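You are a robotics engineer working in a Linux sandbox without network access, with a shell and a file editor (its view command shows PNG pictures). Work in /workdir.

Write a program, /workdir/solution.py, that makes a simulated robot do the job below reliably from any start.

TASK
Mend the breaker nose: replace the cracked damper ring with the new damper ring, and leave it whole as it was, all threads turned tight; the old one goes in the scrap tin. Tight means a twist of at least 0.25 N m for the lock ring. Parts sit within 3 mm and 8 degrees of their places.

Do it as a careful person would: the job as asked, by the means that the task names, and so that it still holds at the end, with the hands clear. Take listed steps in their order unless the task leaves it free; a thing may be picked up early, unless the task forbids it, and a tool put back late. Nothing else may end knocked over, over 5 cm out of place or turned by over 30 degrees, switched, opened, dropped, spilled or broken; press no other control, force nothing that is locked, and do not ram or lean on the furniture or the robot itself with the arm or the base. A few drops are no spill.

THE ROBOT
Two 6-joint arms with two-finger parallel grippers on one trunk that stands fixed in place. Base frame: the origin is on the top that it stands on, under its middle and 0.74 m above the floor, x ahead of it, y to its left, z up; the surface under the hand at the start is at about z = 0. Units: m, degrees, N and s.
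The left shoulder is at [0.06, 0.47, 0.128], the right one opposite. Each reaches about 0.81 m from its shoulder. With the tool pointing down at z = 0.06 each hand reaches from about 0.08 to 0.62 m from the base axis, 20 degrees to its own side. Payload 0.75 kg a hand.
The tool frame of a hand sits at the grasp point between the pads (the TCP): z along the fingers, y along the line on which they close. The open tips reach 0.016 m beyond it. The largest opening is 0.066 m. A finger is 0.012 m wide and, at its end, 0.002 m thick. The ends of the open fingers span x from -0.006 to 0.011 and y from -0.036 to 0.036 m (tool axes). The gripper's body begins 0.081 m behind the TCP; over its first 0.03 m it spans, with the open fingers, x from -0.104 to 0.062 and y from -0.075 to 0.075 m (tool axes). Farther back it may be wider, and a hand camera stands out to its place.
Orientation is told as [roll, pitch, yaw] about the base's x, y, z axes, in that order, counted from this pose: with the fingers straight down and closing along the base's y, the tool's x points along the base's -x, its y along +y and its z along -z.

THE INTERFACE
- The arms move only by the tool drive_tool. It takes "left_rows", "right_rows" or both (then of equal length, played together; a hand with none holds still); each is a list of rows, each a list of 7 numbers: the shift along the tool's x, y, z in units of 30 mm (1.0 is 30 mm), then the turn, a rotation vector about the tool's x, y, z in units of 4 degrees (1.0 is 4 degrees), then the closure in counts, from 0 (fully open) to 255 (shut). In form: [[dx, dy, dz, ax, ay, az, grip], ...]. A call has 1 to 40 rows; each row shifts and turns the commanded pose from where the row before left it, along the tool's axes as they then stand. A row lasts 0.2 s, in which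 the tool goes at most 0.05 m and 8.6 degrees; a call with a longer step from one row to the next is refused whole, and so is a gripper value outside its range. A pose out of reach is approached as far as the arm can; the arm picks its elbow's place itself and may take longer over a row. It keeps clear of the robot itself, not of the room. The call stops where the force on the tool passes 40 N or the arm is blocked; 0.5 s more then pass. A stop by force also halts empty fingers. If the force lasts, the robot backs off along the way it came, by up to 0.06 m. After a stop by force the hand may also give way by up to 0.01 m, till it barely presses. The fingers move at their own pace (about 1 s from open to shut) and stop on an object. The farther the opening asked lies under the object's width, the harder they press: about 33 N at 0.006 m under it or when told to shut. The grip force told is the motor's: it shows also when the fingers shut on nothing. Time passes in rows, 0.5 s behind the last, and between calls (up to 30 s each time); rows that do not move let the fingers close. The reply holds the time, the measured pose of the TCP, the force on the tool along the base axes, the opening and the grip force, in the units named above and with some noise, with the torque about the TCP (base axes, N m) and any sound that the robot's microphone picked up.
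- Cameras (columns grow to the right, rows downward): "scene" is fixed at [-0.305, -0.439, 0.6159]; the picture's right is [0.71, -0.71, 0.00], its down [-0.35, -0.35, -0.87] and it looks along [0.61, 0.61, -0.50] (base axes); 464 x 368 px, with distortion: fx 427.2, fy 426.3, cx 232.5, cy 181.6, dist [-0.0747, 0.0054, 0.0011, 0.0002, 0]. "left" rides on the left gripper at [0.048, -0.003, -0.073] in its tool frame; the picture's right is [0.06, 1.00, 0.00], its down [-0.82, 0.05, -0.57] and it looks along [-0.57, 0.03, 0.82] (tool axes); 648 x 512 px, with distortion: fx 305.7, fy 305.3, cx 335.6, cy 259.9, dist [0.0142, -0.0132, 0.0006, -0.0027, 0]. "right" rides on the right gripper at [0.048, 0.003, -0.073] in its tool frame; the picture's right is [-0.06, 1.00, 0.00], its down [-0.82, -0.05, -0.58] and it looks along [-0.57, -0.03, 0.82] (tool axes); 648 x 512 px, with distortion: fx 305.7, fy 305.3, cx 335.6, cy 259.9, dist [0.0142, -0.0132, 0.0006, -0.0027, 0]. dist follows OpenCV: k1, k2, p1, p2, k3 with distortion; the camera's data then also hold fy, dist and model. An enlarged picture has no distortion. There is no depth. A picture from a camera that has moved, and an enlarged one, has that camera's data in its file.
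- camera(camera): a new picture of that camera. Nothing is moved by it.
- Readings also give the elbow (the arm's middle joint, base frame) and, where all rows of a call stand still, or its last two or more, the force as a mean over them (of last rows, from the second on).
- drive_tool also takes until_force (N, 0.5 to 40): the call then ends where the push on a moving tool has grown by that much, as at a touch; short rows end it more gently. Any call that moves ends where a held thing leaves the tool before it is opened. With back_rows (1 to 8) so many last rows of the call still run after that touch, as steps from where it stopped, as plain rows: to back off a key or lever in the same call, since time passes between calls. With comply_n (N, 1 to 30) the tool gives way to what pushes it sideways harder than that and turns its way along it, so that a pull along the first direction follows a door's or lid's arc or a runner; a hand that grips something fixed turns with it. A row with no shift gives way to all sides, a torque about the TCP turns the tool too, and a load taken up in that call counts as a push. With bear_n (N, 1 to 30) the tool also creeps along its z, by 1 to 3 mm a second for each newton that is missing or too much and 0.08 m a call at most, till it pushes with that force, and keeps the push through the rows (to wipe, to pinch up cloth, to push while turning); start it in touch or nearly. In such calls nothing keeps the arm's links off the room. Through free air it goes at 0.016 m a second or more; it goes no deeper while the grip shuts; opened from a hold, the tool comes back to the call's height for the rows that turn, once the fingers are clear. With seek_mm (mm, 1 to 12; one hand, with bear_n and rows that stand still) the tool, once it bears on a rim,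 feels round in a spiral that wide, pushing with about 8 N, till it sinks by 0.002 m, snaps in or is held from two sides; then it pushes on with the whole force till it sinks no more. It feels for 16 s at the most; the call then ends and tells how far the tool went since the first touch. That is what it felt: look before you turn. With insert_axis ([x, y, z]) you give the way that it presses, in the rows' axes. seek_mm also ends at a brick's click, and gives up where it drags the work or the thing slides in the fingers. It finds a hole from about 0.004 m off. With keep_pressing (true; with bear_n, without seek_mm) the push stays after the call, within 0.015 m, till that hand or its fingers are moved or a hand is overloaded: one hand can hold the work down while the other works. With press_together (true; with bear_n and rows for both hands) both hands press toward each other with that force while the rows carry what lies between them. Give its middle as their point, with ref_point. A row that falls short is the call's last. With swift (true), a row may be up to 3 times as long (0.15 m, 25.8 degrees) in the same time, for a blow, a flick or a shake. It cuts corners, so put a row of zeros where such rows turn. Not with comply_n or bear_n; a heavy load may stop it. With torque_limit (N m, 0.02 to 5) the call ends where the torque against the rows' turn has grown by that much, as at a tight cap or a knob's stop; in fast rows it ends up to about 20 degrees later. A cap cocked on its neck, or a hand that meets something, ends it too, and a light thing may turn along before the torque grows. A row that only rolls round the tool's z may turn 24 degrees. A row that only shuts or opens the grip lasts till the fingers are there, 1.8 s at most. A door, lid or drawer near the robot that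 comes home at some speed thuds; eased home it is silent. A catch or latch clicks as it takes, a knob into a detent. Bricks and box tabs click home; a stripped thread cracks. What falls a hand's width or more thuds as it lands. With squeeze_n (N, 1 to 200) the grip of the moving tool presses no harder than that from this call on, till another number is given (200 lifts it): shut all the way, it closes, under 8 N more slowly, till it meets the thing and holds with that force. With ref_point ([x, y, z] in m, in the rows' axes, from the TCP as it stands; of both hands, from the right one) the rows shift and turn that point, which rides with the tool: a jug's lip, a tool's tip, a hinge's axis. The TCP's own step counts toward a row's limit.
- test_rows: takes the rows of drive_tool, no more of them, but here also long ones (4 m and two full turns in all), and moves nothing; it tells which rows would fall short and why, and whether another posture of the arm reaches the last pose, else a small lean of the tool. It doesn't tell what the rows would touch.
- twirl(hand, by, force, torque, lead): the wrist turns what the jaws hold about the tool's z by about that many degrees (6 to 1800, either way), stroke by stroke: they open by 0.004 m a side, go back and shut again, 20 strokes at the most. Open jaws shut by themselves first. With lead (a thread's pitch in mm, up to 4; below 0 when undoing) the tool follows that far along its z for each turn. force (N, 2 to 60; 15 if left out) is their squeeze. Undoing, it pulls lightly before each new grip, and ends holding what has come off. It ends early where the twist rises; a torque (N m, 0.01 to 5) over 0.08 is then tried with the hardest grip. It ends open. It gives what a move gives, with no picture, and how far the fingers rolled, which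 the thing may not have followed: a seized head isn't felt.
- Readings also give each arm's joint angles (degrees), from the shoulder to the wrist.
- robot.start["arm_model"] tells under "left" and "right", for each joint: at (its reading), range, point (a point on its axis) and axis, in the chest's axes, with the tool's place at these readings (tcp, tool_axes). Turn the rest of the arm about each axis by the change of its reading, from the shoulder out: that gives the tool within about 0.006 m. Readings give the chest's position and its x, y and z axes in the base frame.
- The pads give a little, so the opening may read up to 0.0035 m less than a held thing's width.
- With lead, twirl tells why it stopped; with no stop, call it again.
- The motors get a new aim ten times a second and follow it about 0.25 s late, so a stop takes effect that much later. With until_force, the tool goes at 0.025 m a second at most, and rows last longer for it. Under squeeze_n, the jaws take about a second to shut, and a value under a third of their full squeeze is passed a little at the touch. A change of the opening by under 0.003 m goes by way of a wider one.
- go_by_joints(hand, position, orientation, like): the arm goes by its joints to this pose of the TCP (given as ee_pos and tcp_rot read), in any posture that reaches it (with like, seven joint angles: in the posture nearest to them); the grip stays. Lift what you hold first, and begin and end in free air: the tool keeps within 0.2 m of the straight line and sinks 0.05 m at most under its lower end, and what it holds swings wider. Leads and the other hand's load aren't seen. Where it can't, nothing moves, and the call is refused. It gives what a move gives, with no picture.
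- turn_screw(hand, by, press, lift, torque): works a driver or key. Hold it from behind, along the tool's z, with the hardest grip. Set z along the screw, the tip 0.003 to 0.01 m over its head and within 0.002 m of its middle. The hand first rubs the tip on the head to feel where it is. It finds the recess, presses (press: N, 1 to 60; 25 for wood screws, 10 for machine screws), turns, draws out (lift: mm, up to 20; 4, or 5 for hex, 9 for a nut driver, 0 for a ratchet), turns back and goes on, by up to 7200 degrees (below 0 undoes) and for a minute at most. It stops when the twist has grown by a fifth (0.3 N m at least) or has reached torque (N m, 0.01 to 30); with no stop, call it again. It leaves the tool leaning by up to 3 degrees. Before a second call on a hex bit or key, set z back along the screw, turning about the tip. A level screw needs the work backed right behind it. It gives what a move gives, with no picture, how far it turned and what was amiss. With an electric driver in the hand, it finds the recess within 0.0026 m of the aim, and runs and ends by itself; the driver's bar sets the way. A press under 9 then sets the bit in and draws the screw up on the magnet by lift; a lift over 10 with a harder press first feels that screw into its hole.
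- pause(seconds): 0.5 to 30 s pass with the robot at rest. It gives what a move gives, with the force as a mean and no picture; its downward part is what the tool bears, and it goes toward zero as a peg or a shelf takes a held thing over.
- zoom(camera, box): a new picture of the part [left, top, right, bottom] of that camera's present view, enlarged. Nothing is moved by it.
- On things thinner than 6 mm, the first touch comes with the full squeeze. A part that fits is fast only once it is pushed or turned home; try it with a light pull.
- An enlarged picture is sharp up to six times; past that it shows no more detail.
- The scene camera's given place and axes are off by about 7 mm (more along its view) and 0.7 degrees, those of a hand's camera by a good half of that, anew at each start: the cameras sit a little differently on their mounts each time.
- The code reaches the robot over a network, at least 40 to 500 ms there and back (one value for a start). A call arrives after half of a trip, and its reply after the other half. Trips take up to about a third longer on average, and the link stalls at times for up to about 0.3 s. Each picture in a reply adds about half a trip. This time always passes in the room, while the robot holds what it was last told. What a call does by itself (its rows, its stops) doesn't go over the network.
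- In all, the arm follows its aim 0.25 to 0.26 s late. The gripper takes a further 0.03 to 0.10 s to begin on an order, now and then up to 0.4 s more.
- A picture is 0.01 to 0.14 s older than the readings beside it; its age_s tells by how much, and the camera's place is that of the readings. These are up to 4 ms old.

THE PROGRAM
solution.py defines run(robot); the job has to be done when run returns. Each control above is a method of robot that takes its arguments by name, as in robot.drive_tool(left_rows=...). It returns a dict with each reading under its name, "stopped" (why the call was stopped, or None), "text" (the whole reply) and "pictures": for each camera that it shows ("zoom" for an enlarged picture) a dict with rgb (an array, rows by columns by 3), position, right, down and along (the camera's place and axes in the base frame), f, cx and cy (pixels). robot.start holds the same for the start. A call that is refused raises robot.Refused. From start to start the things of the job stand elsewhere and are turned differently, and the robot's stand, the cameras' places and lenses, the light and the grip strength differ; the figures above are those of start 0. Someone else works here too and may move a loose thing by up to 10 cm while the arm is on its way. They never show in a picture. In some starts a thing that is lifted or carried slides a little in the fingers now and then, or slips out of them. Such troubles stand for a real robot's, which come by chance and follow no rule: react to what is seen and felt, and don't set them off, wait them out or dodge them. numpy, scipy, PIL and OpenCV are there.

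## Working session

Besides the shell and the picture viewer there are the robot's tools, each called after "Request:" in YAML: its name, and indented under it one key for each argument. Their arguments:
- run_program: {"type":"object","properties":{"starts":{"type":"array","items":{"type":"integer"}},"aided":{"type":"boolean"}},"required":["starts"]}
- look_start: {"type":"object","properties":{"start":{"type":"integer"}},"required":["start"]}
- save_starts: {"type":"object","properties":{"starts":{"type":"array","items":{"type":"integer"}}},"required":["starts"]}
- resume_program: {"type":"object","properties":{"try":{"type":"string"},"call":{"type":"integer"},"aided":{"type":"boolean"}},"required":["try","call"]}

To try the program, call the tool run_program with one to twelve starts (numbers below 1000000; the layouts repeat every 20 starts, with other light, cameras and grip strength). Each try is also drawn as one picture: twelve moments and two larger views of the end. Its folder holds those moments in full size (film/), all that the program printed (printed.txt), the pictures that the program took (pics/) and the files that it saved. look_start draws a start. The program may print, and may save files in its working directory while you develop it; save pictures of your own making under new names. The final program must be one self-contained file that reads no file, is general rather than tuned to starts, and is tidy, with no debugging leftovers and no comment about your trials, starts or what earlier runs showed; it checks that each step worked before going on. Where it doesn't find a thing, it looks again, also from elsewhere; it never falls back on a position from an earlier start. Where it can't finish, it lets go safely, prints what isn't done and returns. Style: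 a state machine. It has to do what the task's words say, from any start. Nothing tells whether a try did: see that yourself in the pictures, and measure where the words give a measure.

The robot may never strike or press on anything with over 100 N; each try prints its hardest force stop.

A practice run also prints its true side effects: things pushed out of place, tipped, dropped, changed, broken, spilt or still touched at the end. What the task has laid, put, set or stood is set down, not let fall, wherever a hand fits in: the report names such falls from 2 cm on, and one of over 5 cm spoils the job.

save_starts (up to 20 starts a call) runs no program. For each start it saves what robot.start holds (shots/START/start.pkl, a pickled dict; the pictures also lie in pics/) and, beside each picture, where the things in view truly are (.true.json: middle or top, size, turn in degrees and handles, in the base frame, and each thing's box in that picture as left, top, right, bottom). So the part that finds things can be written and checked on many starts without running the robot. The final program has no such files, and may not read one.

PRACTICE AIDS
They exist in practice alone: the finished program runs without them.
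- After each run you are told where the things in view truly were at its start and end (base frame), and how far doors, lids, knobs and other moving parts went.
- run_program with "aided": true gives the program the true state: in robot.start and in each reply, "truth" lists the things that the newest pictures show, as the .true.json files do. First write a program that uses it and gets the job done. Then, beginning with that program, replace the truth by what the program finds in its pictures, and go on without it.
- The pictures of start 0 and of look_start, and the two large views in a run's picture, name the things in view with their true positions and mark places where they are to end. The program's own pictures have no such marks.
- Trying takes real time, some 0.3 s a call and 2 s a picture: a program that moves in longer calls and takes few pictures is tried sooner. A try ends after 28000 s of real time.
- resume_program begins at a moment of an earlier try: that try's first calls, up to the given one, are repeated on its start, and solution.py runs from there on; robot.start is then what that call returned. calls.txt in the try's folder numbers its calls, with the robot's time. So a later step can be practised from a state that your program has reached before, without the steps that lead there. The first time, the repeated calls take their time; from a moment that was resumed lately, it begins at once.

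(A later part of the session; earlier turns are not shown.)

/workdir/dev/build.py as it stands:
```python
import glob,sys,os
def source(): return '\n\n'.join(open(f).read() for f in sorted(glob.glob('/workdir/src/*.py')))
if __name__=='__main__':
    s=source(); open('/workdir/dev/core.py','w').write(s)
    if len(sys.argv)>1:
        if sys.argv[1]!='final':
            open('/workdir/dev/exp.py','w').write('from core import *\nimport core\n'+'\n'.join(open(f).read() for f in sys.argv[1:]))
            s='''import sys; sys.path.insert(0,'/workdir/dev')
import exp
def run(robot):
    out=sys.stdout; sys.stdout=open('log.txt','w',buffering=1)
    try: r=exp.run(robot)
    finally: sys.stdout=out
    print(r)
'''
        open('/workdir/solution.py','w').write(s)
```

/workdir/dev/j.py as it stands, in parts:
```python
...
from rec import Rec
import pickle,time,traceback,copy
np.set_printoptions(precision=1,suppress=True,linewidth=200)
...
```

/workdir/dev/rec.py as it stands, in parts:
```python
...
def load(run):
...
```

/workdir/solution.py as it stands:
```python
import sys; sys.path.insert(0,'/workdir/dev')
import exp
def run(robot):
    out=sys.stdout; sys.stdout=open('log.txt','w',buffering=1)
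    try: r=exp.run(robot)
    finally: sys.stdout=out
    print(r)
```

Request:
run_program:
  starts: [8]
  aided: true

```text
start 8: the program crashed; ended at 66 s after 30 calls; force stops 0; side effects: none; picture: runs/013_start8/film.png
truly, at the start (base frame, m): new damper ring middle [0.306, 0.186, 0.007], turned -127.0 degrees; grip sleeve middle [0.235, -0.01, 0.105], turned -90.0 degrees; lock ring middle [0.235, -0.01, 0.127], turned -90.0 degrees; dust cap middle [0.235, -0.01, 0.145], turned -90.0 degrees; cracked damper ring middle [0.235, -0.01, 0.073], turned -90.0 degrees; scrap tin top [0.186, -0.251, 0.004], turned -130.0 degrees; breaker leaflet middle [0.502, 0.02, 0.133], turned -88.0 degrees; scrap tin middle [0.186, -0.251, 0.018], turned -130.0 degrees; demolition breaker middle [0.489, -0.424, 0.04], turned -90.0 degrees
truly, at the end (base frame, m): new damper ring middle [0.306, 0.186, 0.007], turned -127.0 degrees; thrust collar middle [0.235, -0.01, 0.084], turned -90.0 degrees; grip sleeve middle [0.235, -0.01, 0.105], turned -90.0 degrees; lock ring middle [0.235, -0.01, 0.127], turned -90.0 degrees; dust cap middle [0.235, -0.01, 0.145], turned -90.0 degrees; cracked damper ring middle [0.235, -0.01, 0.073], turned -90.0 degrees; scrap tin top [0.186, -0.251, 0.004], turned -130.0 degrees; scrap tin middle [0.186, -0.251, 0.018], turned -130.0 degrees; breaker leaflet middle [0.502, 0.02, 0.133], turned -88.0 degrees; demolition breaker middle [0.489, -0.424, 0.04], turned -90.0 degrees
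Traceback (most recent call last):
  File "/workdir/dev/exp.py", line 45, in loop
    try: state=job.step(state)
               ~~~~~~~~^^^^^^^
  File "/workdir/dev/core.py", line 943, in step
    return getattr(self, state.name.lower())()
           ~~~~~~~~~~~~~~~~~~~~~~~~~~~~~~~~~^^
  File "/workdir/dev/core.py", line 1075, in survey
    if bench.find(view, NEW) is not None:
       ~~~~~~~~~~^^^^^^^^^^^
  File "/workdir/dev/core.py", line 860, in find
    place = find_part(view, part, region, 0.0 if near is None else self.floor(near))
  File "/workdir/dev/exp.py", line 13, in g
    r=f(*a,**k);after(r,*a,**k);return r
  File "/workdir/dev/core.py", line 525, in find_part
    fits = [fit_part(view, part, pose(place + floor * UP), [1.2 * MM, 1.2 * MM, 0.7 * MM, DEG, DEG])
            ~~~~~~~~^^^^^^^^^^^^^^^^^^^^^^^^^^^^^^^^^^^^^^^^^^^^^^^^^^^^^^^^^^^^^^^^^^^^^^^^^^^^^^^^
  File "/workdir/dev/exp.py", line 13, in g
    r=f(*a,**k);after(r,*a,**k);return r
                ~~~~~^^^^^^^^^^
  File "/workdir/dev/exp.py", line 31, in after_part
    if sys._getframe(2).f_code.co_name not in('find_part','<listcomp>'):
       ^^^
NameError: name 'sys' is not defined. Did you forget to import 'sys'?

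During handling of the above exception, another exception occurred:

Traceback (most recent call last):
  File "solution.py", line 5, in run
    try: r=exp.run(robot)
           ~~~~~~~^^^^^^^
  File "/workdir/dev/exp.py", line 56, in run
    return loop(Job(robot),State.SURVEY)
  File "/workdir/dev/exp.py", line 46, in loop
    except Exception: traceback.print_exc(file=sys.stdout);note('CRASH '+traceback.format_exc()[-200:]);break
                                               ^^^
NameError: name 'sys' is not defined. Did you forget to import 'sys'?
```

```bash
cd /workdir && sed -i 's/^import pickle,time/import sys,pickle,time/' dev/j.py && python3 dev/build.py dev/j.py
```

```text
(no output)
```

Request:
run_program:
  starts: [8,5]
  aided: true

```text
start 8: the program ran to its end; ended at 731 s after 362 calls; force stops 0; side effects: none; picture: runs/014_start8/film.png
truly, at the start (base frame, m): new damper ring middle [0.306, 0.186, 0.007], turned -127.0 degrees; grip sleeve middle [0.235, -0.01, 0.105], turned -90.0 degrees; lock ring middle [0.235, -0.01, 0.127], turned -90.0 degrees; dust cap middle [0.235, -0.01, 0.145], turned -90.0 degrees; cracked damper ring middle [0.235, -0.01, 0.073], turned -90.0 degrees; scrap tin top [0.186, -0.251, 0.004], turned -130.0 degrees; breaker leaflet middle [0.502, 0.02, 0.133], turned -88.0 degrees; scrap tin middle [0.186, -0.251, 0.018], turned -130.0 degrees; demolition breaker middle [0.489, -0.424, 0.04], turned -90.0 degrees
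truly, at the end (base frame, m): new damper ring middle [0.235, -0.01, 0.073], turned -118.0 degrees; thrust collar middle [0.235, -0.01, 0.084], turned -90.0 degrees; grip sleeve middle [0.235, -0.01, 0.105], turned -90.0 degrees; lock ring middle [0.235, -0.01, 0.127], turned 23.0 degrees; dust cap middle [0.235, -0.01, 0.145], turned -89.0 degrees; cracked damper ring middle [0.187, -0.252, 0.011], turned -19.0 degrees; scrap tin top [0.186, -0.251, 0.004], turned -130.0 degrees; demolition breaker middle [0.489, -0.424, 0.04], turned -90.0 degrees; scrap tin middle [0.186, -0.251, 0.018], turned -130.0 degrees; breaker leaflet middle [0.502, 0.02, 0.133], turned -88.0 degrees
calls 362 t 731 real 1181 []

start 5: the program ran to its end; ended at 875 s after 382 calls; force stops 0; side effects: none; picture: runs/014_start5/film.png
truly, at the start (base frame, m): new damper ring middle [0.315, 0.137, 0.007], turned 164.0 degrees; thrust collar middle [0.285, 0.04, 0.084], turned -90.0 degrees; grip sleeve middle [0.285, 0.04, 0.105], turned -90.0 degrees; lock ring middle [0.285, 0.04, 0.127], turned -90.0 degrees; dust cap middle [0.285, 0.04, 0.145], turned -90.0 degrees; cracked damper ring middle [0.285, 0.04, 0.073], turned -90.0 degrees; scrap tin top [0.3, -0.105, 0.004], turned -92.0 degrees; scrap tin middle [0.3, -0.105, 0.018], turned -92.0 degrees; breaker leaflet middle [0.55, 0.097, 0.133], turned -87.0 degrees
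truly, at the end (base frame, m): new damper ring middle [0.285, 0.04, 0.073], turned 33.0 degrees; thrust collar middle [0.285, 0.04, 0.084], turned -82.0 degrees; grip sleeve middle [0.285, 0.04, 0.105], turned -90.0 degrees; lock ring middle [0.285, 0.04, 0.127], turned -9.0 degrees; dust cap middle [0.285, 0.04, 0.145], turned -90.0 degrees; cracked damper ring middle [0.298, -0.104, 0.011], turned -31.0 degrees; scrap tin top [0.301, -0.105, 0.004], turned -92.0 degrees; demolition breaker middle [0.539, -0.374, 0.04], turned -90.0 degrees; breaker leaflet middle [0.55, 0.097, 0.133], turned -87.0 degrees; scrap tin middle [0.301, -0.105, 0.018], turned -92.0 degrees
calls 382 t 875 real 1370 ['131 collar TAKE_OFF: the thrust collar does not come off']
```

```bash
cd /workdir; cat runs/014_start5/printed.txt | tail -5; sed -n '/== .* TAKE_OFF cap/,/== .* PICK_UP new/p' runs/014_start5/log.txt | sed 's/  */ /g; s/\[ /[/g; s/\/move//; s/take_off\///; s/put_down\///; s/straddle\///;s/\. / /g' | cut -c1-150 | head -215
```

```text
calls 382 t 875 real 1370 ['131 collar TAKE_OFF: the thrust collar does not come off']
== 32 TAKE_OFF cap t 85 real 124
33 l let_go/grip 2 [-120.1 130 294.7] [0.4 -0.9] j6 -1 w 48.0 g 0 [-3 4 -1.] 0.01 
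34 l travel 12 [-0 -2 174.9] [-0.3 -0.1] j6 0 w 48.0 g 0 [4 -8 4.] 0.05 
35 look
 jig 0.99 199 [1.3 -1.2 -0.1]
36 l glide 7 [0.5 -0.9 142.7] [-0.3 0.3] j6 -0 w 48.0 g 0 [-3 4 -3.] 0.03 
37 l pinch/grip 2 [0 -1.5 142.9] [-0.2 0.2] j6 -0 w 32.8 g 30 [-2 5 0.] 0.01 
38 l glide 6 [0.1 -1.8 152.3] [-0.2 -0 ] j6 -0 w 32.8 g 30 [1 -3 2.] 0.01 ['heard: pop']
 T cap [0 0 144.] tilt 0 yaw -90.0
39 l draw_off/glide 10 [-1 -0.3 184.7] [-0.2 0.1] j6 -0 w 32.8 g 29 [-7 13 -9.] -0.06 foot [-0.3 -0.2 175.7] 
 T cap [-1 1 176.] tilt 0 yaw -90.0
== 39 PUT_DOWN cap t 100 real 147
40 l over_free_spot/travel 25 [-109.9 29.6 182.8] [-0.2 0.1] j6 -121 w 32.8 g 30 [3 -9 3.] 0.0 foot [-110.3 29 173.8] 
 T cap [-107 31 173.] tilt 0 yaw 138.0
41 look
 part cap 0.84 95 tool [1.7 0.1 24.7] [0.3 -0.1] world [-108.8 27 174 ] True
42 l _run_code/put_down 7 [-110.1 31.9 53.8] [-0.1 0.2] j6 -121 w 32.8 g 30 [0 2 -1.] -0.05 foot [-108.4 31.5 45 ] 
 T cap [-106 33 44.] tilt 0 yaw 139.0
43 look
 part cap 0.85 96 tool [1.8 0 24.7] [0.2 -0.1] world [-108.8 29 45 ] True
44 l glide 8 [-110.8 31 14.1] [-0.1 0.1] j6 -121 w 32.8 g 30 [0 2 -2.] -0.04 foot [-109.1 30.6 5.3] 
 T cap [-107 33 5.] tilt 0 yaw 138.0
45 l press/glide 5 [-110.8 30.8 9.3] [-0 -0.3] j6 -121 w 32.8 g 29 [2 -5 5.] -0.03 foot [-109.1 30.3 0.6] 
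 T cap [-107 33 0.] tilt 0 yaw 138.0
46 l press/glide 5 [-110.7 30.7 9.2] [0 -0.3] j6 -121 w 32.8 g 30 [-2 8 4.] 0.03 foot [-109 30.2 0.5] 
47 l let_go/grip 2 [-110.7 30.8 9.1] [0 -0.3] j6 -121 w 47.5 g 0 [1 -5 1.] -0.01 foot [-109 30.3 0.4] 
48 l glide 8 [-110.7 31.8 53.1] [-0.1 0.1] j6 -121 w 47.5 g 0 [-2 6 -4.] 0.0 
49 look
 find cap [-109.4 28.1 0.2]
== 49 CHOOSE cap t 121 real 190
== 49 UNSCREW lock t 121 real 190
50 l regrip_lock/let_go/grip 2 [-110.6 31.4 53.3] [-0.1 0 ] j6 -121 w 52.8 g 0 [2 -5 2.] -0.02 
51 l regrip_lock/travel 12 [0.2 0.2 175.9] [-0.4 -0.1] j6 -151 w 52.8 g 0 [-7 12 -6.] 0.02 
52 look
 jig 0.93 154 [-2.4 -1.7 -0.9]
53 l glide 10 [-0.2 -0.1 127.9] [-0.3 -0.2] j6 -150 w 52.8 g 0 [-6 9 -5.] -0.03 
54 l settle 4 [-0.1 -0.9 127 ] [-0.2 -0.4] j6 -150 w 52.8 g 0 [-4 9 -3.] 0.0 
55 l settle 4 [-0 -1 126.8] [-0.1 -0.4] j6 -150 w 52.8 g 0 [-4 8 -4.] 0.04 
56 l settle 4 [-0.1 -0.4 125.6] [-0.2 -0.2] j6 -150 w 52.8 g 0 [-4 7 -3.] -0.01 
57 l regrip_lock/pinch/grip 2 [1.4 1.2 125.8] [-0.1 0.1] j6 -150 w 36.6 g 29 [-0 2 1.] -0.04 
58 l _run_code/unscrew/roll 21 [0.8 1.2 126.5] [0.1 0.1] j6 149 w 36.8 g 30 [2 -1 5.] -0.11 
== 58 UNSCREW lock t 143 real 224
59 l regrip_lock/let_go/grip 2 [0.3 0.7 126.7] [-0 0.] j6 150 w 52.8 g 0 [-0 1 1.] -0.04 
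60 l unscrew/regrip_lock 4 [0.3 0.7 130.6] [-0.1 0.1] j6 150 w 52.8 g 0 [-1 5 -2.] -0.04 
61 l unscrew/regrip_lock/roll 14 [-0.2 0.7 131.3] [-0.1 0.2] j6 -149 w 52.8 g 0 [-2 4 -2.] 0.01 
62 look
 jig 0.91 137 [-0.2 -0.2 -0 ]
63 l settle 4 [-0.1 -0.5 128.2] [-0 -0.2] j6 -150 w 52.8 g 0 [-5 8 -2.] 0.0 
64 l settle 4 [0.7 -0.7 127.4] [0.2 -0.3] j6 -150 w 52.8 g 0 [5 -8 5.] -0.03 
65 l settle 4 [-1 0.8 124.9] [-0.2 0.1] j6 -150 w 52.8 g 0 [-5 7 -4.] 0.01 
66 l settle 4 [1.1 -0.6 128.3] [0.3 -0.2] j6 -150 w 52.8 g 0 [4 -8 5.] 0.01 
67 l settle 4 [0.7 -0.3 127.8] [0.2 -0.2] j6 -150 w 52.8 g 0 [3 -4 3.] -0.03 
68 l settle 4 [-1 -0.5 125.6] [-0.2 -0.2] j6 -150 w 52.8 g 0 [-2 2 -0.] 0.02 
69 l regrip_lock/pinch/grip 2 [1.6 1.6 125.7] [0 0.] j6 -150 w 36.7 g 24 [1 1 2.] -0.01 
70 l _run_code/unscrew/roll 21 [1.1 1.3 126.7] [0.2 0 ] j6 150 w 36.6 g 30 [0 1 3.] -0.06 
 T lock [0 0 123.] tilt 0 yaw 146.0
== 70 UNSCREW lock t 168 real 257
71 l regrip_lock/let_go/grip 2 [0.9 1.7 127.1] [0.2 0.1] j6 150 w 53.0 g 0 [-6 12 -5.] -0.02 
72 l unscrew/regrip_lock 4 [-0.6 0.5 129.7] [-0.2 0.6] j6 150 w 53.0 g 0 [2 -6 2.] 0.02 
73 l unscrew/regrip_lock/roll 14 [-0.4 0.5 129.5] [-0.3 0.5] j6 -150 w 53.0 g 0 [3 -6 2.] 0.03 
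74 look
 jig 0.93 139 [-0.3 0.1 0 ]
75 l settle 4 [-0.4 0.6 127.9] [-0.3 0.5] j6 -150 w 53.0 g 0 [-6 10 -4.] 0.02 
76 l regrip_lock/pinch/grip 2 [1.2 1.9 127.7] [-0.1 0.7] j6 -150 w 36.8 g 30 [2 -2 4.] -0.02 
77 l _run_code/unscrew/roll 21 [1.3 2 128.9] [-0.1 0.8] j6 150 w 36.8 g 30 [-1 4 3.] -0.07 
 T lock [0 0 125.] tilt 0 yaw 84.0
== 77 UNSCREW lock t 185 real 283
78 l regrip_lock/let_go/grip 2 [1 2.5 129.3] [-0.2 0.9] j6 150 w 52.9 g 0 [-7 12 -5.] 0.0 
79 l unscrew/regrip_lock 4 [0.2 -1.3 131.3] [-0.3 0 ] j6 151 w 52.9 g 0 [6 -9 3.] 0.01 
80 l unscrew/regrip_lock/roll 14 [0.1 -0.3 131.1] [-0.2 0.3] j6 -149 w 52.9 g 0 [4 -8 4.] 0.02 
81 look
 jig 0.92 140 [-0.2 -0.1 -0.4]
82 l settle 4 [-0.1 0.6 130.8] [-0.4 0.5] j6 -150 w 52.9 g 0 [-7 12 -3.] 0.02 
83 l settle 4 [0 0.5 128.2] [-0.3 0.4] j6 -150 w 52.9 g 0 [-4 8 -2.] 0.01 
84 l regrip_lock/pinch/grip 2 [1.7 1.7 128.3] [-0.1 0.6] j6 -150 w 36.8 g 24 [-3 6 0.] 0.03 
85 l _run_code/unscrew/roll 21 [1.1 1.5 129.4] [-0.2 0.6] j6 150 w 36.8 g 24 [-1 3 0.] -0.03 
== 85 TAKE_OFF lock t 203 real 309
86 l regrip_lock/let_go/grip 2 [0.7 1.3 129.4] [-0.2 0.6] j6 150 w 52.7 g 0 [-3 8 -1.] -0.06 
87 l regrip_lock 4 [-0.5 -1.2 132.2] [-0.1 0.2] j6 151 w 52.7 g 0 [5 -11 4.] 0.0 
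88 l regrip_lock/roll 7 [-0.3 -0.2 132.1] [-0.2 0.4] j6 1 w 52.7 g 0 [-1 5 -4.] 0.03 
89 look
 jig 0.96 186 [2.7 1.2 0.7]
90 l settle 4 [-0 0.4 130.4] [-0.2 0.4] j6 -0 w 52.7 g 0 [-6 12 -5.] 0.02 
91 l regrip_lock/pinch/grip 2 [-0.8 0.5 131.5] [-0.4 0.5] j6 0 w 36.9 g 24 [-8 15 1.] 0.01 
92 l glide 6 [-0.6 0.2 137.5] [-0.3 0.5] j6 -0 w 36.9 g 24 [2 -2 2.] 0.02 
 T lock [0 0 132.] tilt 0 yaw 22.0
93 l glide 5 [-0.4 -0.2 142.2] [-0.2 0.5] j6 -0 w 36.9 g 24 [2 -4 1.] 0.0 
 T lock [1 0 136.] tilt 0 yaw 22.0
94 l draw_off/glide 11 [-0.5 0.6 177.6] [-0.2 0.5] j6 -0 w 36.9 g 24 [-2 5 -4.] 0.01 foot [0.3 0.1 171.6] 
 T lock [0 0 172.] tilt 0 yaw 22.0
== 94 PUT_DOWN lock t 220 real 336
95 l over_free_spot/travel 29 [-69.5 97.7 179 ] [-0.2 0.2] j6 -161 w 36.9 g 24 [4 -8 4.] -0.01 foot [-70.4 98 173 ] 
 T lock [-67 98 172.] tilt 1 yaw -140.0
96 look
 part lock 0.94 112 tool [-0.4 -0 22.5] [0.6 -0 ] world [-70.8 96 172.5] True
97 l _run_code/put_down 7 [-70.1 100.5 49.3] [-0.1 0.4] j6 -161 w 37.0 g 24 [-1 3 -4.] 0.03 foot [-70.4 100.8 42.8] 
 T lock [-67 101 43.] tilt 1 yaw -140.0
98 look
 part lock 0.91 108 tool [-0.4 0 22.6] [0.6 0 ] world [-71.6 99.1 43 ] True
99 l glide 8 [-69.4 99.5 11.6] [-0.2 0.3] j6 -161 w 37.0 g 25 [-0 2 -3.] 0.04 foot [-69.7 99.8 5 ] 
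 T lock [-66 100 5.] tilt 1 yaw -140.0
100 l press/glide 5 [-69.8 100 5.8] [-0.2 0.4] j6 -160 w 36.7 g 24 [0 3 2.] -0.03 foot [-70.1 100.3 -0.8] 
 T lock [-66 101 0.] tilt 0 yaw -140.0
101 l let_go/grip 2 [-69.8 98.4 5.7] [-0.1 -0.1] j6 -160 w 52.8 g 0 [0 -4 2.] -0.03 foot [-70.1 98.7 -0.8] 
102 l glide 8 [-70.1 99.6 50.1] [-0.2 0.3] j6 -161 w 52.8 g 0 [0 -0 -2.] -0.04 
103 look
 find lock [-71 97.8 -0.6]
== 103 CHOOSE lock t 238 real 371
== 103 TAKE_OFF sleeve t 238 real 371
104 l let_go/grip 2 [-69.9 99.7 50.4] [-0.2 0.4] j6 -161 w 66.0 g 0 [-2 6 -4.] 0.04 
105 l travel 32 [1.2 -1.5 171.4] [-0.3 0.6] j6 -0 w 66.0 g 0 [4 -7 3.] 0.04 
106 look
 jig 0.97 193 [0.2 -0.2 -0.5]
107 l glide 12 [0.6 -0.3 102.2] [-0.1 0.5] j6 -0 w 66.0 g 0 [3 -7 3.] 0.01 
108 l settle 4 [0.9 -1.3 102.7] [0 0.3] j6 -0 w 66.0 g 0 [0 1 0.] -0.01 
109 l pinch/grip 2 [0.2 -1.7 102.8] [0 0.3] j6 -0 w 50.9 g 30 [1 -4 4.] 0.01 
110 l glide 6 [-0.1 -1.6 108.7] [-0.4 0.4] j6 -0 w 50.7 g 29 [3 -7 2.] 0.03 
 T sleeve [0 0 95.] tilt 0 yaw -90.0
111 l glide 6 [-0.1 -1.7 114.1] [-0.3 0.6] j6 -0 w 50.7 g 29 [2 -5 1.] 0.01 
 T sleeve [0 0 100.] tilt 0 yaw -90.0
112 l draw_off/glide 11 [-0.3 -1.5 144.4] [-0.6 1 ] j6 -0 w 50.7 g 29 [8 -14 3.] 0.01 foot [0 -0.9 130.6] 
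 T sleeve [0 0 130.] tilt 1 yaw -90.0
113 l draw_off/glide 12 [0.1 -1.7 184.4] [-0.3 0.5] j6 -0 w 50.7 g 29 [6 -12 6.] -0.01 foot [0.5 -1.3 170.7] 
 T sleeve [0 0 171.] tilt 0 yaw -90.0
== 113 PUT_DOWN sleeve t 267 real 406
114 l over_free_spot/travel 18 [-102.5 -58.4 184.3] [-0.2 0.9] j6 -71 w 50.9 g 29 [-4 15 -9.] -0.01 foot [-102.2 -58.6 170.5] 
 T sleeve [-100 -56 169.] tilt 1 yaw -174.0
115 look
 part sleeve 0.97 107 tool [1.9 0 30 ] [0.8 0.1] world [-100.3 -59.3 170.1] True
116 l _run_code/put_down 7 [-104.2 -58.9 62.1] [0.1 -0.2] j6 -70 w 50.9 g 30 [-3 14 -1.] 0.05 foot [-102.5 -57.9 48.1] 
 T sleeve [-102 -56 48.] tilt 0 yaw -173.0
117 look
 part sleeve 0.97 109 tool [1.9 0 30 ] [0.8 0.1] world [-102.2 -59.7 47.8] True
118 l glide 9 [-104.6 -56 15.2] [-0 0.8] j6 -70 w 50.9 g 29 [-0 3 -0.] 0.01 foot [-103 -54.7 1.3] 
 T sleeve [-102 -53 0.] tilt 1 yaw -174.0
119 l press/glide 5 [-104 -58.7 14 ] [0.2 -0 ] j6 -70 w 50.6 g 29 [0 -2 9.] 0.01 foot [-102.4 -57.7 0 ] 
 T sleeve [-101 -56 0.] tilt 0 yaw -173.0
120 l let_go/grip 2 [-103.9 -58.8 14.1] [0.2 -0 ] j6 -70 w 65.6 g 0 [-1 5 0.] 0.04 foot [-102.3 -57.8 0.1] 
121 l glide 8 [-104.5 -56.9 50.9] [-0.2 1 ] j6 -70 w 65.6 g 0 [3 -11 1.] -0.02 
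122 look
 find sleeve [-101.6 -60.1 -0.2]
== 122 CHOOSE sleeve t 285 real 443
== 122 TAKE_OFF collar t 285 real 443
123 l let_go/grip 2 [-104.6 -56.8 50.5] [-0.2 1 ] j6 -70 w 56.3 g 0 [4 -15 2.] 0.01 
124 l travel 21 [1 -0.7 167.3] [-0.6 1 ] j6 -0 w 56.3 g 0 [-5 8 -7.] 0.01 
125 look
 jig 0.97 221 [0.1 -0.2 -0.3]
126 l glide 14 [0.5 -0.5 81 ] [-0.3 0.5] j6 -0 w 56.3 g 0 [5 -8 2.] 0.04 
127 l settle 4 [0.3 -1 84 ] [-0.4 0.6] j6 -0 w 56.3 g 0 [0 0 2.] -0.02 
128 l pinch/grip 2 [-0.2 -1.2 83.7] [-0.5 0.6] j6 -0 w 40.8 g 25 [-1 2 1.] 0.01 
129 l glide 6 [0.1 -1 85.9] [-0.5 0.7] j6 -0 w 40.8 g 25 [3 -7 -0.] 0.04 
 T collar [0 0 82.] tilt 0 yaw -90.0
130 l glide 7 [0.1 -1.3 89.4] [-0.6 0.8] j6 -0 w 40.8 g 25 [7 -14 2.] 0.04 
 T collar [0 0 86.] tilt 0 yaw -90.0
131 l glide 5 [0.1 -1.7 83.6] [-0.1 0.1] j6 -0 w 40.8 g 25 [2 -5 7.] 0.0 
 T collar [0 0 80.] tilt 0 yaw -90.0
TAKE_OFF: the thrust collar does not come off
!! collar TAKE_OFF: the thrust collar does not come off
== 131 RECOVER collar t 306 real 473
132 l recover/let_go/grip 2 [0.2 -1.8 83.2] [-0.1 0.1] j6 -0 w 55.9 g 0 [4 -8 3.] -0.02 
133 l recover/glide 13 [0.6 -2.3 169.7] [-0.5 0.7] j6 -0 w 55.9 g 0 [-4 6 -5.] 0.05 
== 133 CHOOSE collar t 312 real 481
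== 133 TAKE_OFF collar t 312 real 481
134 l let_go/grip 2 [0.7 -2.4 170 ] [-0.5 0.7] j6 -0 w 55.9 g 0 [-4 6 -4.] 0.05 
135 l travel 6 [2 -2.4 166.2] [-0.4 1 ] j6 -0 w 55.9 g 0 [3 -5 1.] -0.04 
136 look
 jig 0.95 214 [0 -0.1 -0.4]
137 l settle 4 [0.9 -1.7 159.7] [-0.5 0.7] j6 -0 w 55.9 g 0 [-4 7 -6.] 0.03 
138 l glide 13 [1.2 -0.6 82.3] [-0.2 0.4] j6 -0 w 55.9 g 0 [4 -6 1.] 0.0 
139 l settle 4 [0.8 -0.1 82.6] [-0.2 0.6] j6 -0 w 55.9 g 0 [-6 12 -4.] 0.0 
140 l settle 4 [2.1 -2.1 84.8] [-0 0.1] j6 -0 w 55.9 g 0 [3 -5 2.] 0.08 
141 l settle 4 [0 -1.4 81.7] [-0.1 0.3] j6 -0 w 55.9 g 0 [-3 3 -2.] 0.05 
142 l settle 4 [1.3 -0.6 82.9] [-0.3 0.3] j6 -0 w 55.9 g 0 [0 -0 0.] 0.0 
143 l settle 4 [0.9 -1 82.9] [-0.1 0.4] j6 -0 w 55.9 g 0 [1 -2 2.] -0.03 
144 l pinch/grip 2 [0.2 -1.6 83.1] [-0.2 0.3] j6 -0 w 40.7 g 30 [4 -8 5.] -0.02 
145 l glide 6 [-0.3 -1.5 86.5] [-0.4 0.5] j6 -0 w 40.7 g 30 [4 -8 -0.] 0.04 
 T collar [0 0 83.] tilt 0 yaw -90.0
146 l glide 6 [-0.4 -1.6 90.8] [-0.5 0.6] j6 -0 w 40.7 g 30 [7 -14 1.] 0.01 
 T collar [0 0 88.] tilt 0 yaw -90.0
147 l draw_off/glide 14 [-0.3 -1.1 134 ] [-0.5 0.6] j6 -0 w 40.7 g 30 [2 -4 -2.] 0.03 foot [0.2 -0.7 131 ] 
 T collar [0 0 131.] tilt 0 yaw -90.0
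148 l draw_off/glide 12 [0.5 -1.7 174.5] [-0.3 0.3] j6 -0 w 40.7 g 30 [6 -12 5.] -0.04 foot [1 -1.4 171.5] 
 T collar [0 0 172.] tilt 0 yaw -90.0
== 148 PUT_DOWN collar t 343 real 525
149 l over_free_spot/travel 10 [-22.7 165.1 175.8] [0.1 -0 ] j6 -0 w 40.7 g 30 [6 -7 2.] 0.0 foot [-22.2 165.4 172.7] 
 T collar [-21 167 173.] tilt 0 yaw -80.0
150 look
 part collar 0.87 103 tool [2 0.1 19 ] [0.5 -0.1] world [-23 166.6 172.6] True
151 l _run_code/put_down 7 [-23.8 162.7 47.1] [-0.3 -0.2] j6 -1 w 40.7 g 30 [3 -4 -0.] 0.11 foot [-25 164.3 44 ] 
 T collar [-21 165 44.] tilt 0 yaw -80.0
152 look
 part collar 0.87 103 tool [2 0.1 19.1] [0.7 -0.1] world [-24.1 164.2 44.3] True
153 l glide 8 [-23.3 164.6 7.9] [-0.2 -0 ] j6 -1 w 40.7 g 30 [-3 2 -6.] -0.02 foot [-24.5 166.2 4.8] 
 T collar [-21 167 5.] tilt 0 yaw -80.0
154 l press/glide 5 [-22.2 163.1 2.9] [0.1 -0.3] j6 -1 w 40.7 g 30 [2 -2 3.] -0.03 foot [-23.3 164.7 -0.2] 
 T collar [-20 165 0.] tilt 0 yaw -80.0
155 l let_go/grip 2 [-22.2 163.1 2.9] [0.1 -0.3] j6 -1 w 56.8 g 0 [1 -3 1.] -0.04 foot [-23.3 164.7 -0.2] 
156 l glide 8 [-23.2 164 47.7] [-0.1 -0.3] j6 -1 w 56.8 g 0 [1 0 -2.] -0.04 
157 look
 find collar [-22.6 164.6 -0.7]
== 157 CHOOSE collar t 358 real 556
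== 157 TAKE_OFF old t 358 real 556
158 l let_go/grip 2 [-23.2 164 47.7] [-0.1 -0.3] j6 -1 w 58.0 g 0 [-0 -1 1.] -0.01 
159 l travel 13 [2 -0.4 173.7] [0 0.1] j6 0 w 58.0 g 0 [6 -8 5.] 0.06 
160 look
 jig 0.96 215 [0 -0 -0.]
161 l glide 16 [0.9 -0.2 69.9] [-0.2 0.2] j6 -1 w 58.0 g 0 [-2 4 -2.] 0.0 
162 l settle 4 [1.5 -1.4 69.7] [-0.1 -0.1] j6 -1 w 58.0 g 0 [5 -10 3.] -0.02 
163 l settle 4 [1.2 -0.9 69.6] [-0.1 -0 ] j6 -0 w 58.0 g 0 [-0 -0 0.] -0.03 
164 l pinch/grip 2 [0.1 -1.3 69.5] [-0.1 0.1] j6 -0 w 43.0 g 30 [3 -7 5.] 0.01 
165 l glide 6 [-0 -1.3 74.8] [-0.2 0.4] j6 -0 w 43.0 g 30 [1 -3 -2.] -0.02 
 T old [0 0 71.] tilt 0 yaw -90.0
166 l glide 6 [-0.4 -1.3 79.1] [-0.4 0.7] j6 -0 w 43.0 g 30 [5 -10 0.] 0.04 
 T old [0 0 75.] tilt 1 yaw -90.0
167 l draw_off/glide 16 [-0.4 -0.6 135.9] [-0.5 0.7] j6 -0 w 43.0 g 30 [8 -15 2.] 0.02 foot [0.2 -0.6 132.4] 
```

```bash
cd /workdir && cat > dev/lg.sh <<'E'
#!/bin/sh
# lg.sh run from to
sed -n "/$2/,/$3/p" /workdir/runs/$1/log.txt | sed 's/  */ /g; s/\[ /[/g; s/ \]/]/g; s/\/move//; s/take_off\///; s/put_down\///; s/straddle\///;s/_run_code\///;s/regrip_lock\///;s/\. / /g' | cut -c1-${W:-170}
E
chmod +x dev/lg.sh; dev/lg.sh 014_start5 '== .* PICK_UP new' '== .* PICK_UP collar';  dev/lg.sh 014_start5 '== .* SLIDE_ON lock' 'xxx' | grep -v "settle\|let_go"; python3 - <<'E'
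import sys,os,glob,time; sys.path.insert(0,'dev')
from rec import *
run,L=load('runs/014_start5')
for k in('drive_tool','camera'): print(k,sum(e[1]==k for e in L),sum(e[4] for e in L if e[1]==k))
print(sum(len(e[2].get('left_rows',e[2].get('right_rows',[]))) for e in L)*.2)
for r in sorted(glob.glob('runs/012*')+glob.glob('runs/014*')): print(r,time.ctime(os.path.getmtime(r+'/log.pkl')))
E
```

```text
== 200 PICK_UP new t 467 real 714
201 l pick_up/let_go/grip 2 [-117.6 131.7 293.5] [0.6 -0.7] j6 -1 w 58.5 g 0 [-2 8 -5.] -0.04 
202 l pick_up/travel 26 [29.3 100.2 173.3] [-0.3 0.2] j6 120 w 58.5 g 0 [-4 6 -4.] -0.04 
203 look
 find new [25.4 97.1 -0.7]
204 l pick_up 7 [25.3 99.4 46.4] [-0.3 0.2] j6 120 w 58.5 g 0 [4 -5 1.] 0.04 
205 look
 find new [25.6 97.5 -0.9]
206 l settle 4 [26.7 98.3 45.7] [0.1 -0.1] j6 120 w 58.5 g 0 [6 -6 2.] -0.04 
207 l glide 8 [24.6 100 4.1] [-0.2 0.2] j6 120 w 58.5 g 0 [-4 4 -3.] 0.05 
208 l settle 4 [24.9 99.5 1.8] [0.2 -0.3] j6 120 w 58.5 g 0 [-1 1 -1.] 0.06 
209 l settle 4 [25.3 99.2 3.2] [0.1 -0.2] j6 120 w 58.5 g 0 [1 -1 -1.] 0.06 
210 l settle 4 [25.6 98.9 3.2] [0.2 -0.2] j6 120 w 58.5 g 0 [4 -5 2.] 0.04 
211 l pick_up/pinch/grip 2 [25.8 98.7 3.2] [0.2 -0.3] j6 120 w 42.7 g 24 [6 -6 2.] 0.03 
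 T new [28 98 0.] tilt 0 yaw 164.0
212 l pick_up/glide 8 [25.1 100.2 45.2] [-0.2 0.1] j6 120 w 42.7 g 24 [-1 2 -4.] 0.05 foot [24.9 99 41.2] 
 T new [28 99 42.] tilt 1 yaw 164.0
== 212 SLIDE_ON new t 492 real 746
213 l slide_on/travel 28 [1.7 0.7 176.3] [-0.1 0.6] j6 -0 w 42.7 g 24 [-1 3 -2.] -0.04 foot [0.8 1.7 172.2] 
 T new [2 0 173.] tilt 1 yaw 34.0
214 look
 part new 0.89 105 tool [0 0.1 19.6] [0.4 -0.4] world [2.7 0.1 173.] True
 jig 0.93 167 [1 -1.2 -0.1]
215 l slide_on/settle 4 [0.8 -0.4 156.5] [-0.2 0.5] j6 -0 w 42.7 g 24 [2 -3 -1.] -0.01 foot [0.9 -0.3 152.9] 
 T new [2 -1 153.] tilt 1 yaw 34.0
216 l slide_on/settle 5 [0.3 -0.3 161.1] [-0.2 0.2] j6 -0 w 42.7 g 24 [1 -3 -1.] 0.0 foot [0.4 -0.2 157.5] 
 T new [1 0 157.] tilt 1 yaw 34.0
217 l slide_on/settle 4 [0.4 -0.6 163.1] [-0.1 0.1] j6 -0 w 42.7 g 24 [6 -11 6.] 0.02 foot [0.5 -0.5 159.5] 
 T new [1 -1 159.] tilt 1 yaw 34.0
218 l slide_on/settle 4 [-0.8 1.4 161.1] [-0.4 0.7] j6 -0 w 42.7 g 24 [-3 5 -4.] -0.02 foot [-0.7 1.5 157.5] 
 T new [0 1 157.] tilt 1 yaw 34.0
219 l slide_on/settle 4 [1.6 -0.2 163.3] [0.2 0.2] j6 -0 w 42.7 g 24 [6 -12 5.] -0.03 foot [1.7 -0.1 159.8] 
 T new [2 0 159.] tilt 1 yaw 34.0
220 l slide_on/settle 4 [-0.7 0.5 160.9] [-0.4 0.3] j6 -0 w 42.7 g 24 [-4 6 -5.] 0.03 foot [-0.6 0.6 157.3] 
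 T new [0 0 157.] tilt 1 yaw 34.0
221 l slide_on/settle 4 [1.6 -0.4 163.9] [0.3 0.1] j6 -0 w 42.7 g 24 [5 -11 5.] -0.01 foot [1.8 -0.3 160.4] 
 T new [2 -1 160.] tilt 1 yaw 34.0
222 l slide_on/settle 4 [0.4 -0.2 163.2] [-0.1 0.1] j6 -0 w 42.7 g 24 [-2 4 -2.] -0.03 foot [0.5 -0.1 159.6] 
223 l slide_on/settle 4 [0.4 -0.5 163.4] [-0.1 0.1] j6 -0 w 42.7 g 25 [2 -4 1.] -0.01 foot [0.5 -0.4 159.8] 
224 l slide_on/settle 4 [-0.1 0.4 162.8] [-0.2 0.3] j6 -0 w 42.7 g 24 [-2 3 -2.] -0.04 foot [-0 0.5 159.2] 
225 l press/glide 6 [-0.1 -0 151.6] [-0.3 0.2] j6 -0 w 42.7 g 24 [1 -2 -2.] 0.02 foot [-0 0.1 148.] 
 T new [1 0 148.] tilt 1 yaw 34.0
226 l press/glide 6 [0 -0.8 142.5] [-0 -0.] j6 -0 w 42.7 g 24 [4 -8 2.] 0.01 foot [0.1 -0.7 139.] 
 T new [1 -1 139.] tilt 1 yaw 34.0
227 l press/glide 6 [-0.7 -0.5 132.9] [-0.2 -0.1] j6 -0 w 42.7 g 24 [-0 -1 -1.] 0.05 foot [-0.6 -0.4 129.3] 
 T new [0 -1 129.] tilt 1 yaw 34.0
228 l press/glide 20 [-0.9 -0.8 69.6] [-0.1 -0.1] j6 -0 w 42.7 g 24 [4 -7 7.] -0.02 foot [-0.8 -0.7 66.1] 
 T new [0 0 66.] tilt 1 yaw 34.0
229 l slide_on/let_go/grip 2 [-1.1 -0.3 69.8] [-0.1 0.1] j6 -0 w 58.9 g 0 [-4 8 -3.] -0.01 foot [-1.1 -0.2 66.2] 
230 l slide_on/glide 14 [-0.2 -0.5 173.5] [-0.3 0.5] j6 -0 w 58.9 g 0 [-4 6 -5.] 0.01 
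231 l height_on_spindle/travel 6 [0.4 -1.6 172.3] [-0.1 0.2] j6 -0 w 58.9 g 0 [2 -5 1.] 0.02 
232 look
 jig 0.96 217 [-0 0.1 -0.]
 part new 0.92 36 tool [1.4 -0.4 122.5] [0.8 -0.3] world [0.4 -0.4 65.7] True
== 232 CHOOSE new t 536 real 818
== 232 PICK_UP collar t 536 real 818
== 297 SLIDE_ON lock t 674 real 1024
298 l slide_on/travel 31 [1.2 0.3 179.4] [0 0.3] j6 -0 w 37.4 g 25 [-5 9 -6.] -0.02 foot [0.5 1.8 175.2] 
 T lock [1 1 175.] tilt 0 yaw 13.0
299 look
 part lock 0.88 106 tool [1.2 0.1 20.] [1 0.3] world [1.5 0.9 175.6] True
 jig 0.95 164 [1 -0.9 0.1]
 T lock [0 -1 164.] tilt 0 yaw 12.0
 T lock [1 0 159.] tilt 0 yaw 12.0
302 l press/glide 6 [1.1 -1.1 152.3] [-0.1 0.2] j6 -0 w 37.4 g 25 [6 -11 6.] 0.04 foot [0.6 0 148.3] 
 T lock [1 0 149.] tilt 0 yaw 12.0
303 l press/glide 6 [1 -0.7 141.3] [-0 0.2] j6 -0 w 37.4 g 25 [2 -4 1.] 0.05 foot [0.5 0.4 137.3] 
 T lock [1 0 138.] tilt 0 yaw 12.0
304 l press/glide 6 [-0.1 -1.3 130.5] [-0.1 -0.] j6 -0 w 37.4 g 25 [2 -4 1.] 0.01 foot [-0.6 -0.2 126.5] 
 T lock [0 0 127.] tilt 0 yaw 12.0
305 l press/glide 5 [-0.1 -1.2 129.1] [-0.1 -0.1] j6 -0 w 37.4 g 25 [0 -4 8.] 0.01 foot [-0.7 -0.1 125.1] 
 T lock [0 0 125.] tilt 0 yaw 12.0
307 l slide_on/glide 8 [0.2 -0.3 174.1] [-0 0.2] j6 -0 w 51.9 g 0 [2 -5 3.] 0.0 
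308 l height_on_spindle/travel 6 [0.1 -0.5 172.7] [-0.2 0.] j6 -0 w 51.9 g 0 [5 -8 4.] 0.0 
309 look
 jig 0.96 193 [-0 -0.2 0.1]
 part lock 1.00 49 tool [1.1 -0.4 64.] [1 0.2] world [0 0.1 124.8] True
== 309 CHOOSE lock t 700 real 1066
== 309 SCREW lock t 700 real 1066
311 l travel 27 [0.8 -0.4 172.] [-0.1 0.1] j6 150 w 51.9 g 0 [-0 0 -2.] -0.01 
312 look
 jig 0.93 200 [-2.6 -0.2 0.4]
313 l glide 9 [0.9 0.5 131.7] [-0.1 0.3] j6 150 w 51.9 g 0 [2 -2 1.] -0.04 
316 l pinch/grip 2 [0.9 0.5 130.1] [-0 0.3] j6 150 w 37.2 g 24 [-4 10 -1.] -0.02 
317 l press/glide 5 [1 0 129.7] [0.4 -0.4] j6 150 w 37.2 g 24 [1 -1 5.] 0.02 
318 l screw/roll 31 [1.8 0.6 128.5] [0.4 -0.3] j6 -149 w 37.0 g 30 [-4 11 0.] 0.07 
== 318 SCREW lock t 728 real 1109
320 l screw/regrip_lock 4 [0.8 0.7 132.1] [0 0.2] j6 -150 w 52.0 g 0 [-1 3 -1.] 0.0 
321 l screw/roll 14 [0.5 0.2 132.2] [0.1 0.1] j6 149 w 52.0 g 0 [-1 4 -2.] 0.0 
322 look
 jig 0.97 184 [-0.4 0 -0.6]
326 l pinch/grip 2 [1.6 0.2 128.9] [0.2 -0.1] j6 150 w 37.2 g 24 [2 -2 1.] -0.02 
327 l press/glide 5 [1.6 0 128.8] [0.4 -0.5] j6 150 w 37.2 g 25 [3 -5 8.] -0.04 
328 l screw/roll 31 [2.5 0.4 127.5] [0.5 -0.4] j6 -150 w 37.2 g 25 [-5 11 0.] 0.11 
 T lock [0 0 123.] tilt 0 yaw 136.0
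== 328 SCREW lock t 756 real 1159
330 l screw/regrip_lock 4 [-0.2 0.6 130.9] [-0.2 0.2] j6 -150 w 52.2 g 0 [-8 13 -6.] -0.01 
331 l screw/roll 14 [0.7 0.1 131.6] [0.2 0.1] j6 149 w 52.2 g 0 [3 -5 3.] 0.0 
332 look
 jig 0.93 178 [-0.1 0.3 -0.3]
334 l pinch/grip 2 [1.5 0.5 126.6] [0.1 -0.] j6 150 w 36.6 g 30 [-4 11 -2.] -0.07 
335 l press/glide 5 [1.6 0.3 126.5] [0.4 -0.5] j6 150 w 36.6 g 30 [1 -1 6.] -0.05 
336 l screw/roll 31 [2.2 0.3 125.] [0.4 -0.4] j6 -150 w 36.6 g 29 [-6 12 0.] 0.06 
== 336 SCREW lock t 780 real 1209
338 l screw/regrip_lock 4 [-0.3 0.5 130.3] [-0.1 0.1] j6 -150 w 52.7 g 0 [-7 12 -6.] 0.03 
339 l screw/roll 14 [0.5 0.5 130.7] [0.2 0.1] j6 149 w 52.7 g 0 [2 -4 3.] -0.01 
340 look
 jig 0.97 184 [0.2 0.4 -0.1]
345 l pinch/grip 2 [1.3 -0.1 124.9] [0.3 -0.2] j6 150 w 36.8 g 23 [6 -11 5.] 0.01 
346 l press/glide 5 [1.1 -0.3 124.7] [0.3 -0.6] j6 150 w 36.8 g 24 [1 -2 5.] -0.05 
347 l screw/roll 31 [1.8 1.7 123.5] [0.2 -0.2] j6 -49 w 36.8 g 25 [-6 12 -3.] -0.21 ['stopped in row 22 (left hand): the torque grew by the amount asked; the commanded po
 T lock [0 0 121.] tilt 0 yaw 2.0
348 l screw/roll 1 [1.7 1.7 123.5] [0.1 -0.2] j6 -49 w 36.8 g 24 [-2 3 -0.] 0.24 
349 l screw/roll 1 [1.8 1.7 123.5] [0.2 -0.1] j6 -51 w 36.8 g 24 [2 -3 1.] 0.27 
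350 l screw/roll 1 [1.8 1.7 123.5] [0.1 -0.2] j6 -52 w 36.8 g 23 [-1 1 1.] 0.32 
351 l screw/roll 1 [1.8 1.7 123.5] [0 -0.3] j6 -55 w 36.8 g 24 [-3 4 -0.] 0.32 
352 l screw/roll 1 [1.9 1.7 123.5] [0.1 -0.2] j6 -56 w 36.8 g 24 [0 -2 1.] 0.39 
353 l screw/roll 1 [1.8 1.6 123.5] [0.1 -0.3] j6 -58 w 36.8 g 24 [5 -11 8.] 0.34 
354 l screw/roll 1 [2 1.6 123.5] [0.2 -0.2] j6 -60 w 36.8 g 24 [1 -2 1.] 0.39 
355 l screw/roll 1 [2 1.7 123.5] [0.1 -0.3] j6 -62 w 36.8 g 24 [2 -4 3.] 0.42 
== 356 CHOOSE lock t 818 real 1283
== 356 PICK_UP cap t 818 real 1283
358 l pick_up/travel 17 [-113.9 27.7 173.3] [0.6 0.1] j6 -119 w 48.1 g 0 [-1 2 -4.] 0.0 
359 look
 find cap [-105.9 27.7 -0.3]
360 l pick_up 7 [-109.9 27.2 53.7] [0.4 -0.3] j6 -120 w 48.1 g 0 [-0 1 -1.] 0.02 
361 look
 find cap [-107 27.5 0.1]
363 l glide 9 [-110.5 27.9 12.] [0.4 -0.1] j6 -120 w 48.1 g 0 [1 -2 -1.] 0.0 
369 l pick_up/pinch/grip 2 [-107.9 27.6 8.9] [0.6 -0.4] j6 -120 w 32.5 g 30 [2 -5 0.] -0.04 
 T cap [-107 30 0.] tilt 1 yaw 139.0
370 l pick_up/glide 8 [-109.2 28.3 51.6] [-0 0.2] j6 -120 w 32.5 g 30 [2 -5 -0.] -0.01 foot [-108.4 28.3 42.9] 
 T cap [-109 30 43.] tilt 1 yaw 139.0
== 370 SLIDE_ON cap t 845 real 1320
371 l slide_on/travel 28 [-0.5 1 182.6] [-0.2 -0.] j6 0 w 32.5 g 30 [-2 5 -3.] 0.02 foot [-1 1.6 173.9] 
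 T cap [-2 1 174.] tilt 1 yaw -89.0
372 look
 part cap 0.81 92 tool [0.6 0.1 23.9] [1.1 -0.] world [0.2 0.9 174.8] True
 jig 0.97 173 [3.6 -0.5 -0.4]
 T cap [-1 0 158.] tilt 1 yaw -90.0
375 l press/glide 6 [-0.2 -0.1 154.9] [-0.2 0.1] j6 -0 w 32.5 g 30 [-1 2 -5.] 0.0 foot [-0.4 0.5 147.] 
 T cap [0 0 146.] tilt 2 yaw -90.0
376 l press/glide 7 [-0.7 -0.3 143.7] [-0 -0.2] j6 -0 w 32.5 g 30 [-4 6 -3.] 0.02 foot [-0.8 0.2 135.8] 
 T cap [0 0 135.] tilt 2 yaw -90.0
377 l press/glide 7 [-0.5 -0.7 142.1] [0.4 -1.1] j6 -0 w 32.5 g 30 [-0 0 8.] 0.0 foot [-0.6 -0.3 134.2] ['heard: snap']
 T cap [0 0 134.] tilt 0 yaw -90.0
379 l slide_on/glide 7 [-0.8 1.2 175.3] [-0.3 0.1] j6 -0 w 47.9 g 0 [-4 6 -4.] 0.06 
380 l height_on_spindle/travel 6 [-0 0.4 174.8] [-0.1 -0.1] j6 -0 w 47.9 g 0 [6 -11 6.] -0.02 
381 look
 jig 0.98 196 [0.3 -0.2 0.1]
 part cap 0.95 55 tool [0.4 -0.5 56.4] [0.2 0.] world [0.1 -0 134.2] True
== 381 CHOOSE cap t 869 real 1364
== 381 INSPECT cap t 869 real 1364
== 381 WITHDRAW cap t 869 real 1364
382 l withdraw/rest 21 [70.4 283.9 318.2] [-0.6 -0.8] j6 1 w 47.9 g 0 [2 -2 4.] 0.03 
drive_tool 316 1244.857159614563
camera 66 104.155925989151
492.20000000000005
runs/012_start100 Tue Dec 22 15:15:03 2026
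runs/012_start103 Tue Dec 22 15:14:38 2026
runs/012_start105 Tue Dec 22 15:15:37 2026
runs/012_start106 Tue Dec 22 15:15:05 2026
runs/012_start107 Tue Dec 22 15:14:32 2026
runs/012_start110 Tue Dec 22 15:15:39 2026
runs/012_start111 Tue Dec 22 15:15:02 2026
runs/012_start113 Tue Dec 22 15:14:30 2026
runs/012_start114 Tue Dec 22 15:15:03 2026
runs/012_start115 Tue Dec 22 15:15:33 2026
runs/012_start118 Tue Dec 22 15:14:27 2026
runs/012_start119 Tue Dec 22 15:15:32 2026
runs/014_start5 Tue Dec 22 15:58:35 2026
runs/014_start8 Tue Dec 22 15:55:24 2026
```

```bash
cd /workdir && grep "pinch" runs/014_start8/log.txt | sed 's/.* \([lr]\) .*pinch.*w \([0-9.]*\) g \([0-9]*\).*/\1 \2 \3/' | tr '\n' ';'; echo; python3 - <<'E'
import sys; sys.path.insert(0,'dev')
from rec import *
for r in('008_start8','008_start2','011_start8','014_start5'):
    run,L=load('runs/'+r);o=[];last=0
    for e in L[1:]:
        for s in('left','right'):
            if s+'_rows' in e[2]:
                c=e[2][s+'_rows'][-1][6]
                if c>last and e[3][s+'_gripper_force']>3: o.append('%.0f:%.0f'%(c,e[3][s+'_gripper_force']))
                last=c
    print(r,' '.join(o))
E
dev/lg.sh 014_start8 'torque grew' 'CHOOSE'; cat runs/014_start5/calls.txt | sed -n 345,356p | cut -c1-200; cat runs/014_start8/printed.txt
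```

```text
r 32.7 32;r 36.8 27;r 37.3 26;r 37.1 26;r 37.0 33;r 36.8 27;r 51.1 33;r 41.0 27;r 42.8 32;l 42.6 33;r 40.7 32;r 50.7 27;r 36.9 26;r 36.9 26;r 36.6 33;r 36.8 27;r 36.7 27;r 33.0 27;
008_start8 255:33 255:33 255:33 255:33 255:33 255:33 255:33 255:32
008_start2 255:32 255:32 255:32 255:31 255:32 255:32 255:32 255:32
011_start8 255:32 255:32 255:33 255:33 255:33
014_start5 159:30 142:29 142:24 142:30 142:24 142:24 90:30 127:25 127:30 120:30 120:30 120:24 127:25 90:30 142:25 142:24 142:24 142:30 142:23 159:30
324 r screw/roll 31 [1.1 0.7 125.8] [0.6 0.6] j6 35 w 36.9 g 26 [-2 -7 -0.] -0.35 ['stopped in row 21 (right hand): the torque grew by the amount asked; the commanded pos
 T lock [0 0 121.] tilt 0 yaw 26.0
325 r screw/roll 1 [1.1 0.7 125.8] [0.6 0.7] j6 35 w 36.7 g 27 [0 0 2.] 0.13 
326 r screw/roll 1 [1.1 0.7 125.8] [0.7 0.8] j6 36 w 36.7 g 26 [2 6 3.] 0.39 
327 r screw/roll 1 [1.2 0.7 125.8] [0.8 0.7] j6 38 w 36.7 g 26 [1 -1 0.] 0.39 
328 r screw/roll 1 [1.4 0.7 125.8] [0.8 0.7] j6 40 w 36.7 g 26 [0 -3 0.] 0.42 
329 r screw/roll 1 [1.6 0.9 125.8] [0.9 0.7] j6 42 w 36.5 g 32 [2 1 1.] 0.42 
330 r screw/roll 1 [1.8 0.9 125.8] [0.9 0.8] j6 44 w 36.5 g 33 [5 11 7.] 0.43 
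331 r screw/roll 1 [1.4 0.7 125.8] [0.8 0.7] j6 46 w 36.7 g 33 [-2 -5 1.] 0.46 
332 r screw/let_go/grip 2 [1.7 0.8 125.7] [0.8 0.8] j6 48 w 52.6 g 0 [1 2 1.] 0.06 
== 332 CHOOSE lock t 668 real 1082
345 796.8 s drive_tool
346 798.7 s drive_tool
347 806.6 s drive_tool
348 807.7 s drive_tool
349 808.8 s drive_tool
350 810.2 s drive_tool
351 811.3 s drive_tool
352 812.5 s drive_tool
353 813.5 s drive_tool
354 814.7 s drive_tool
355 815.9 s drive_tool
356 817.8 s drive_tool
calls 362 t 731 real 1181 []
```

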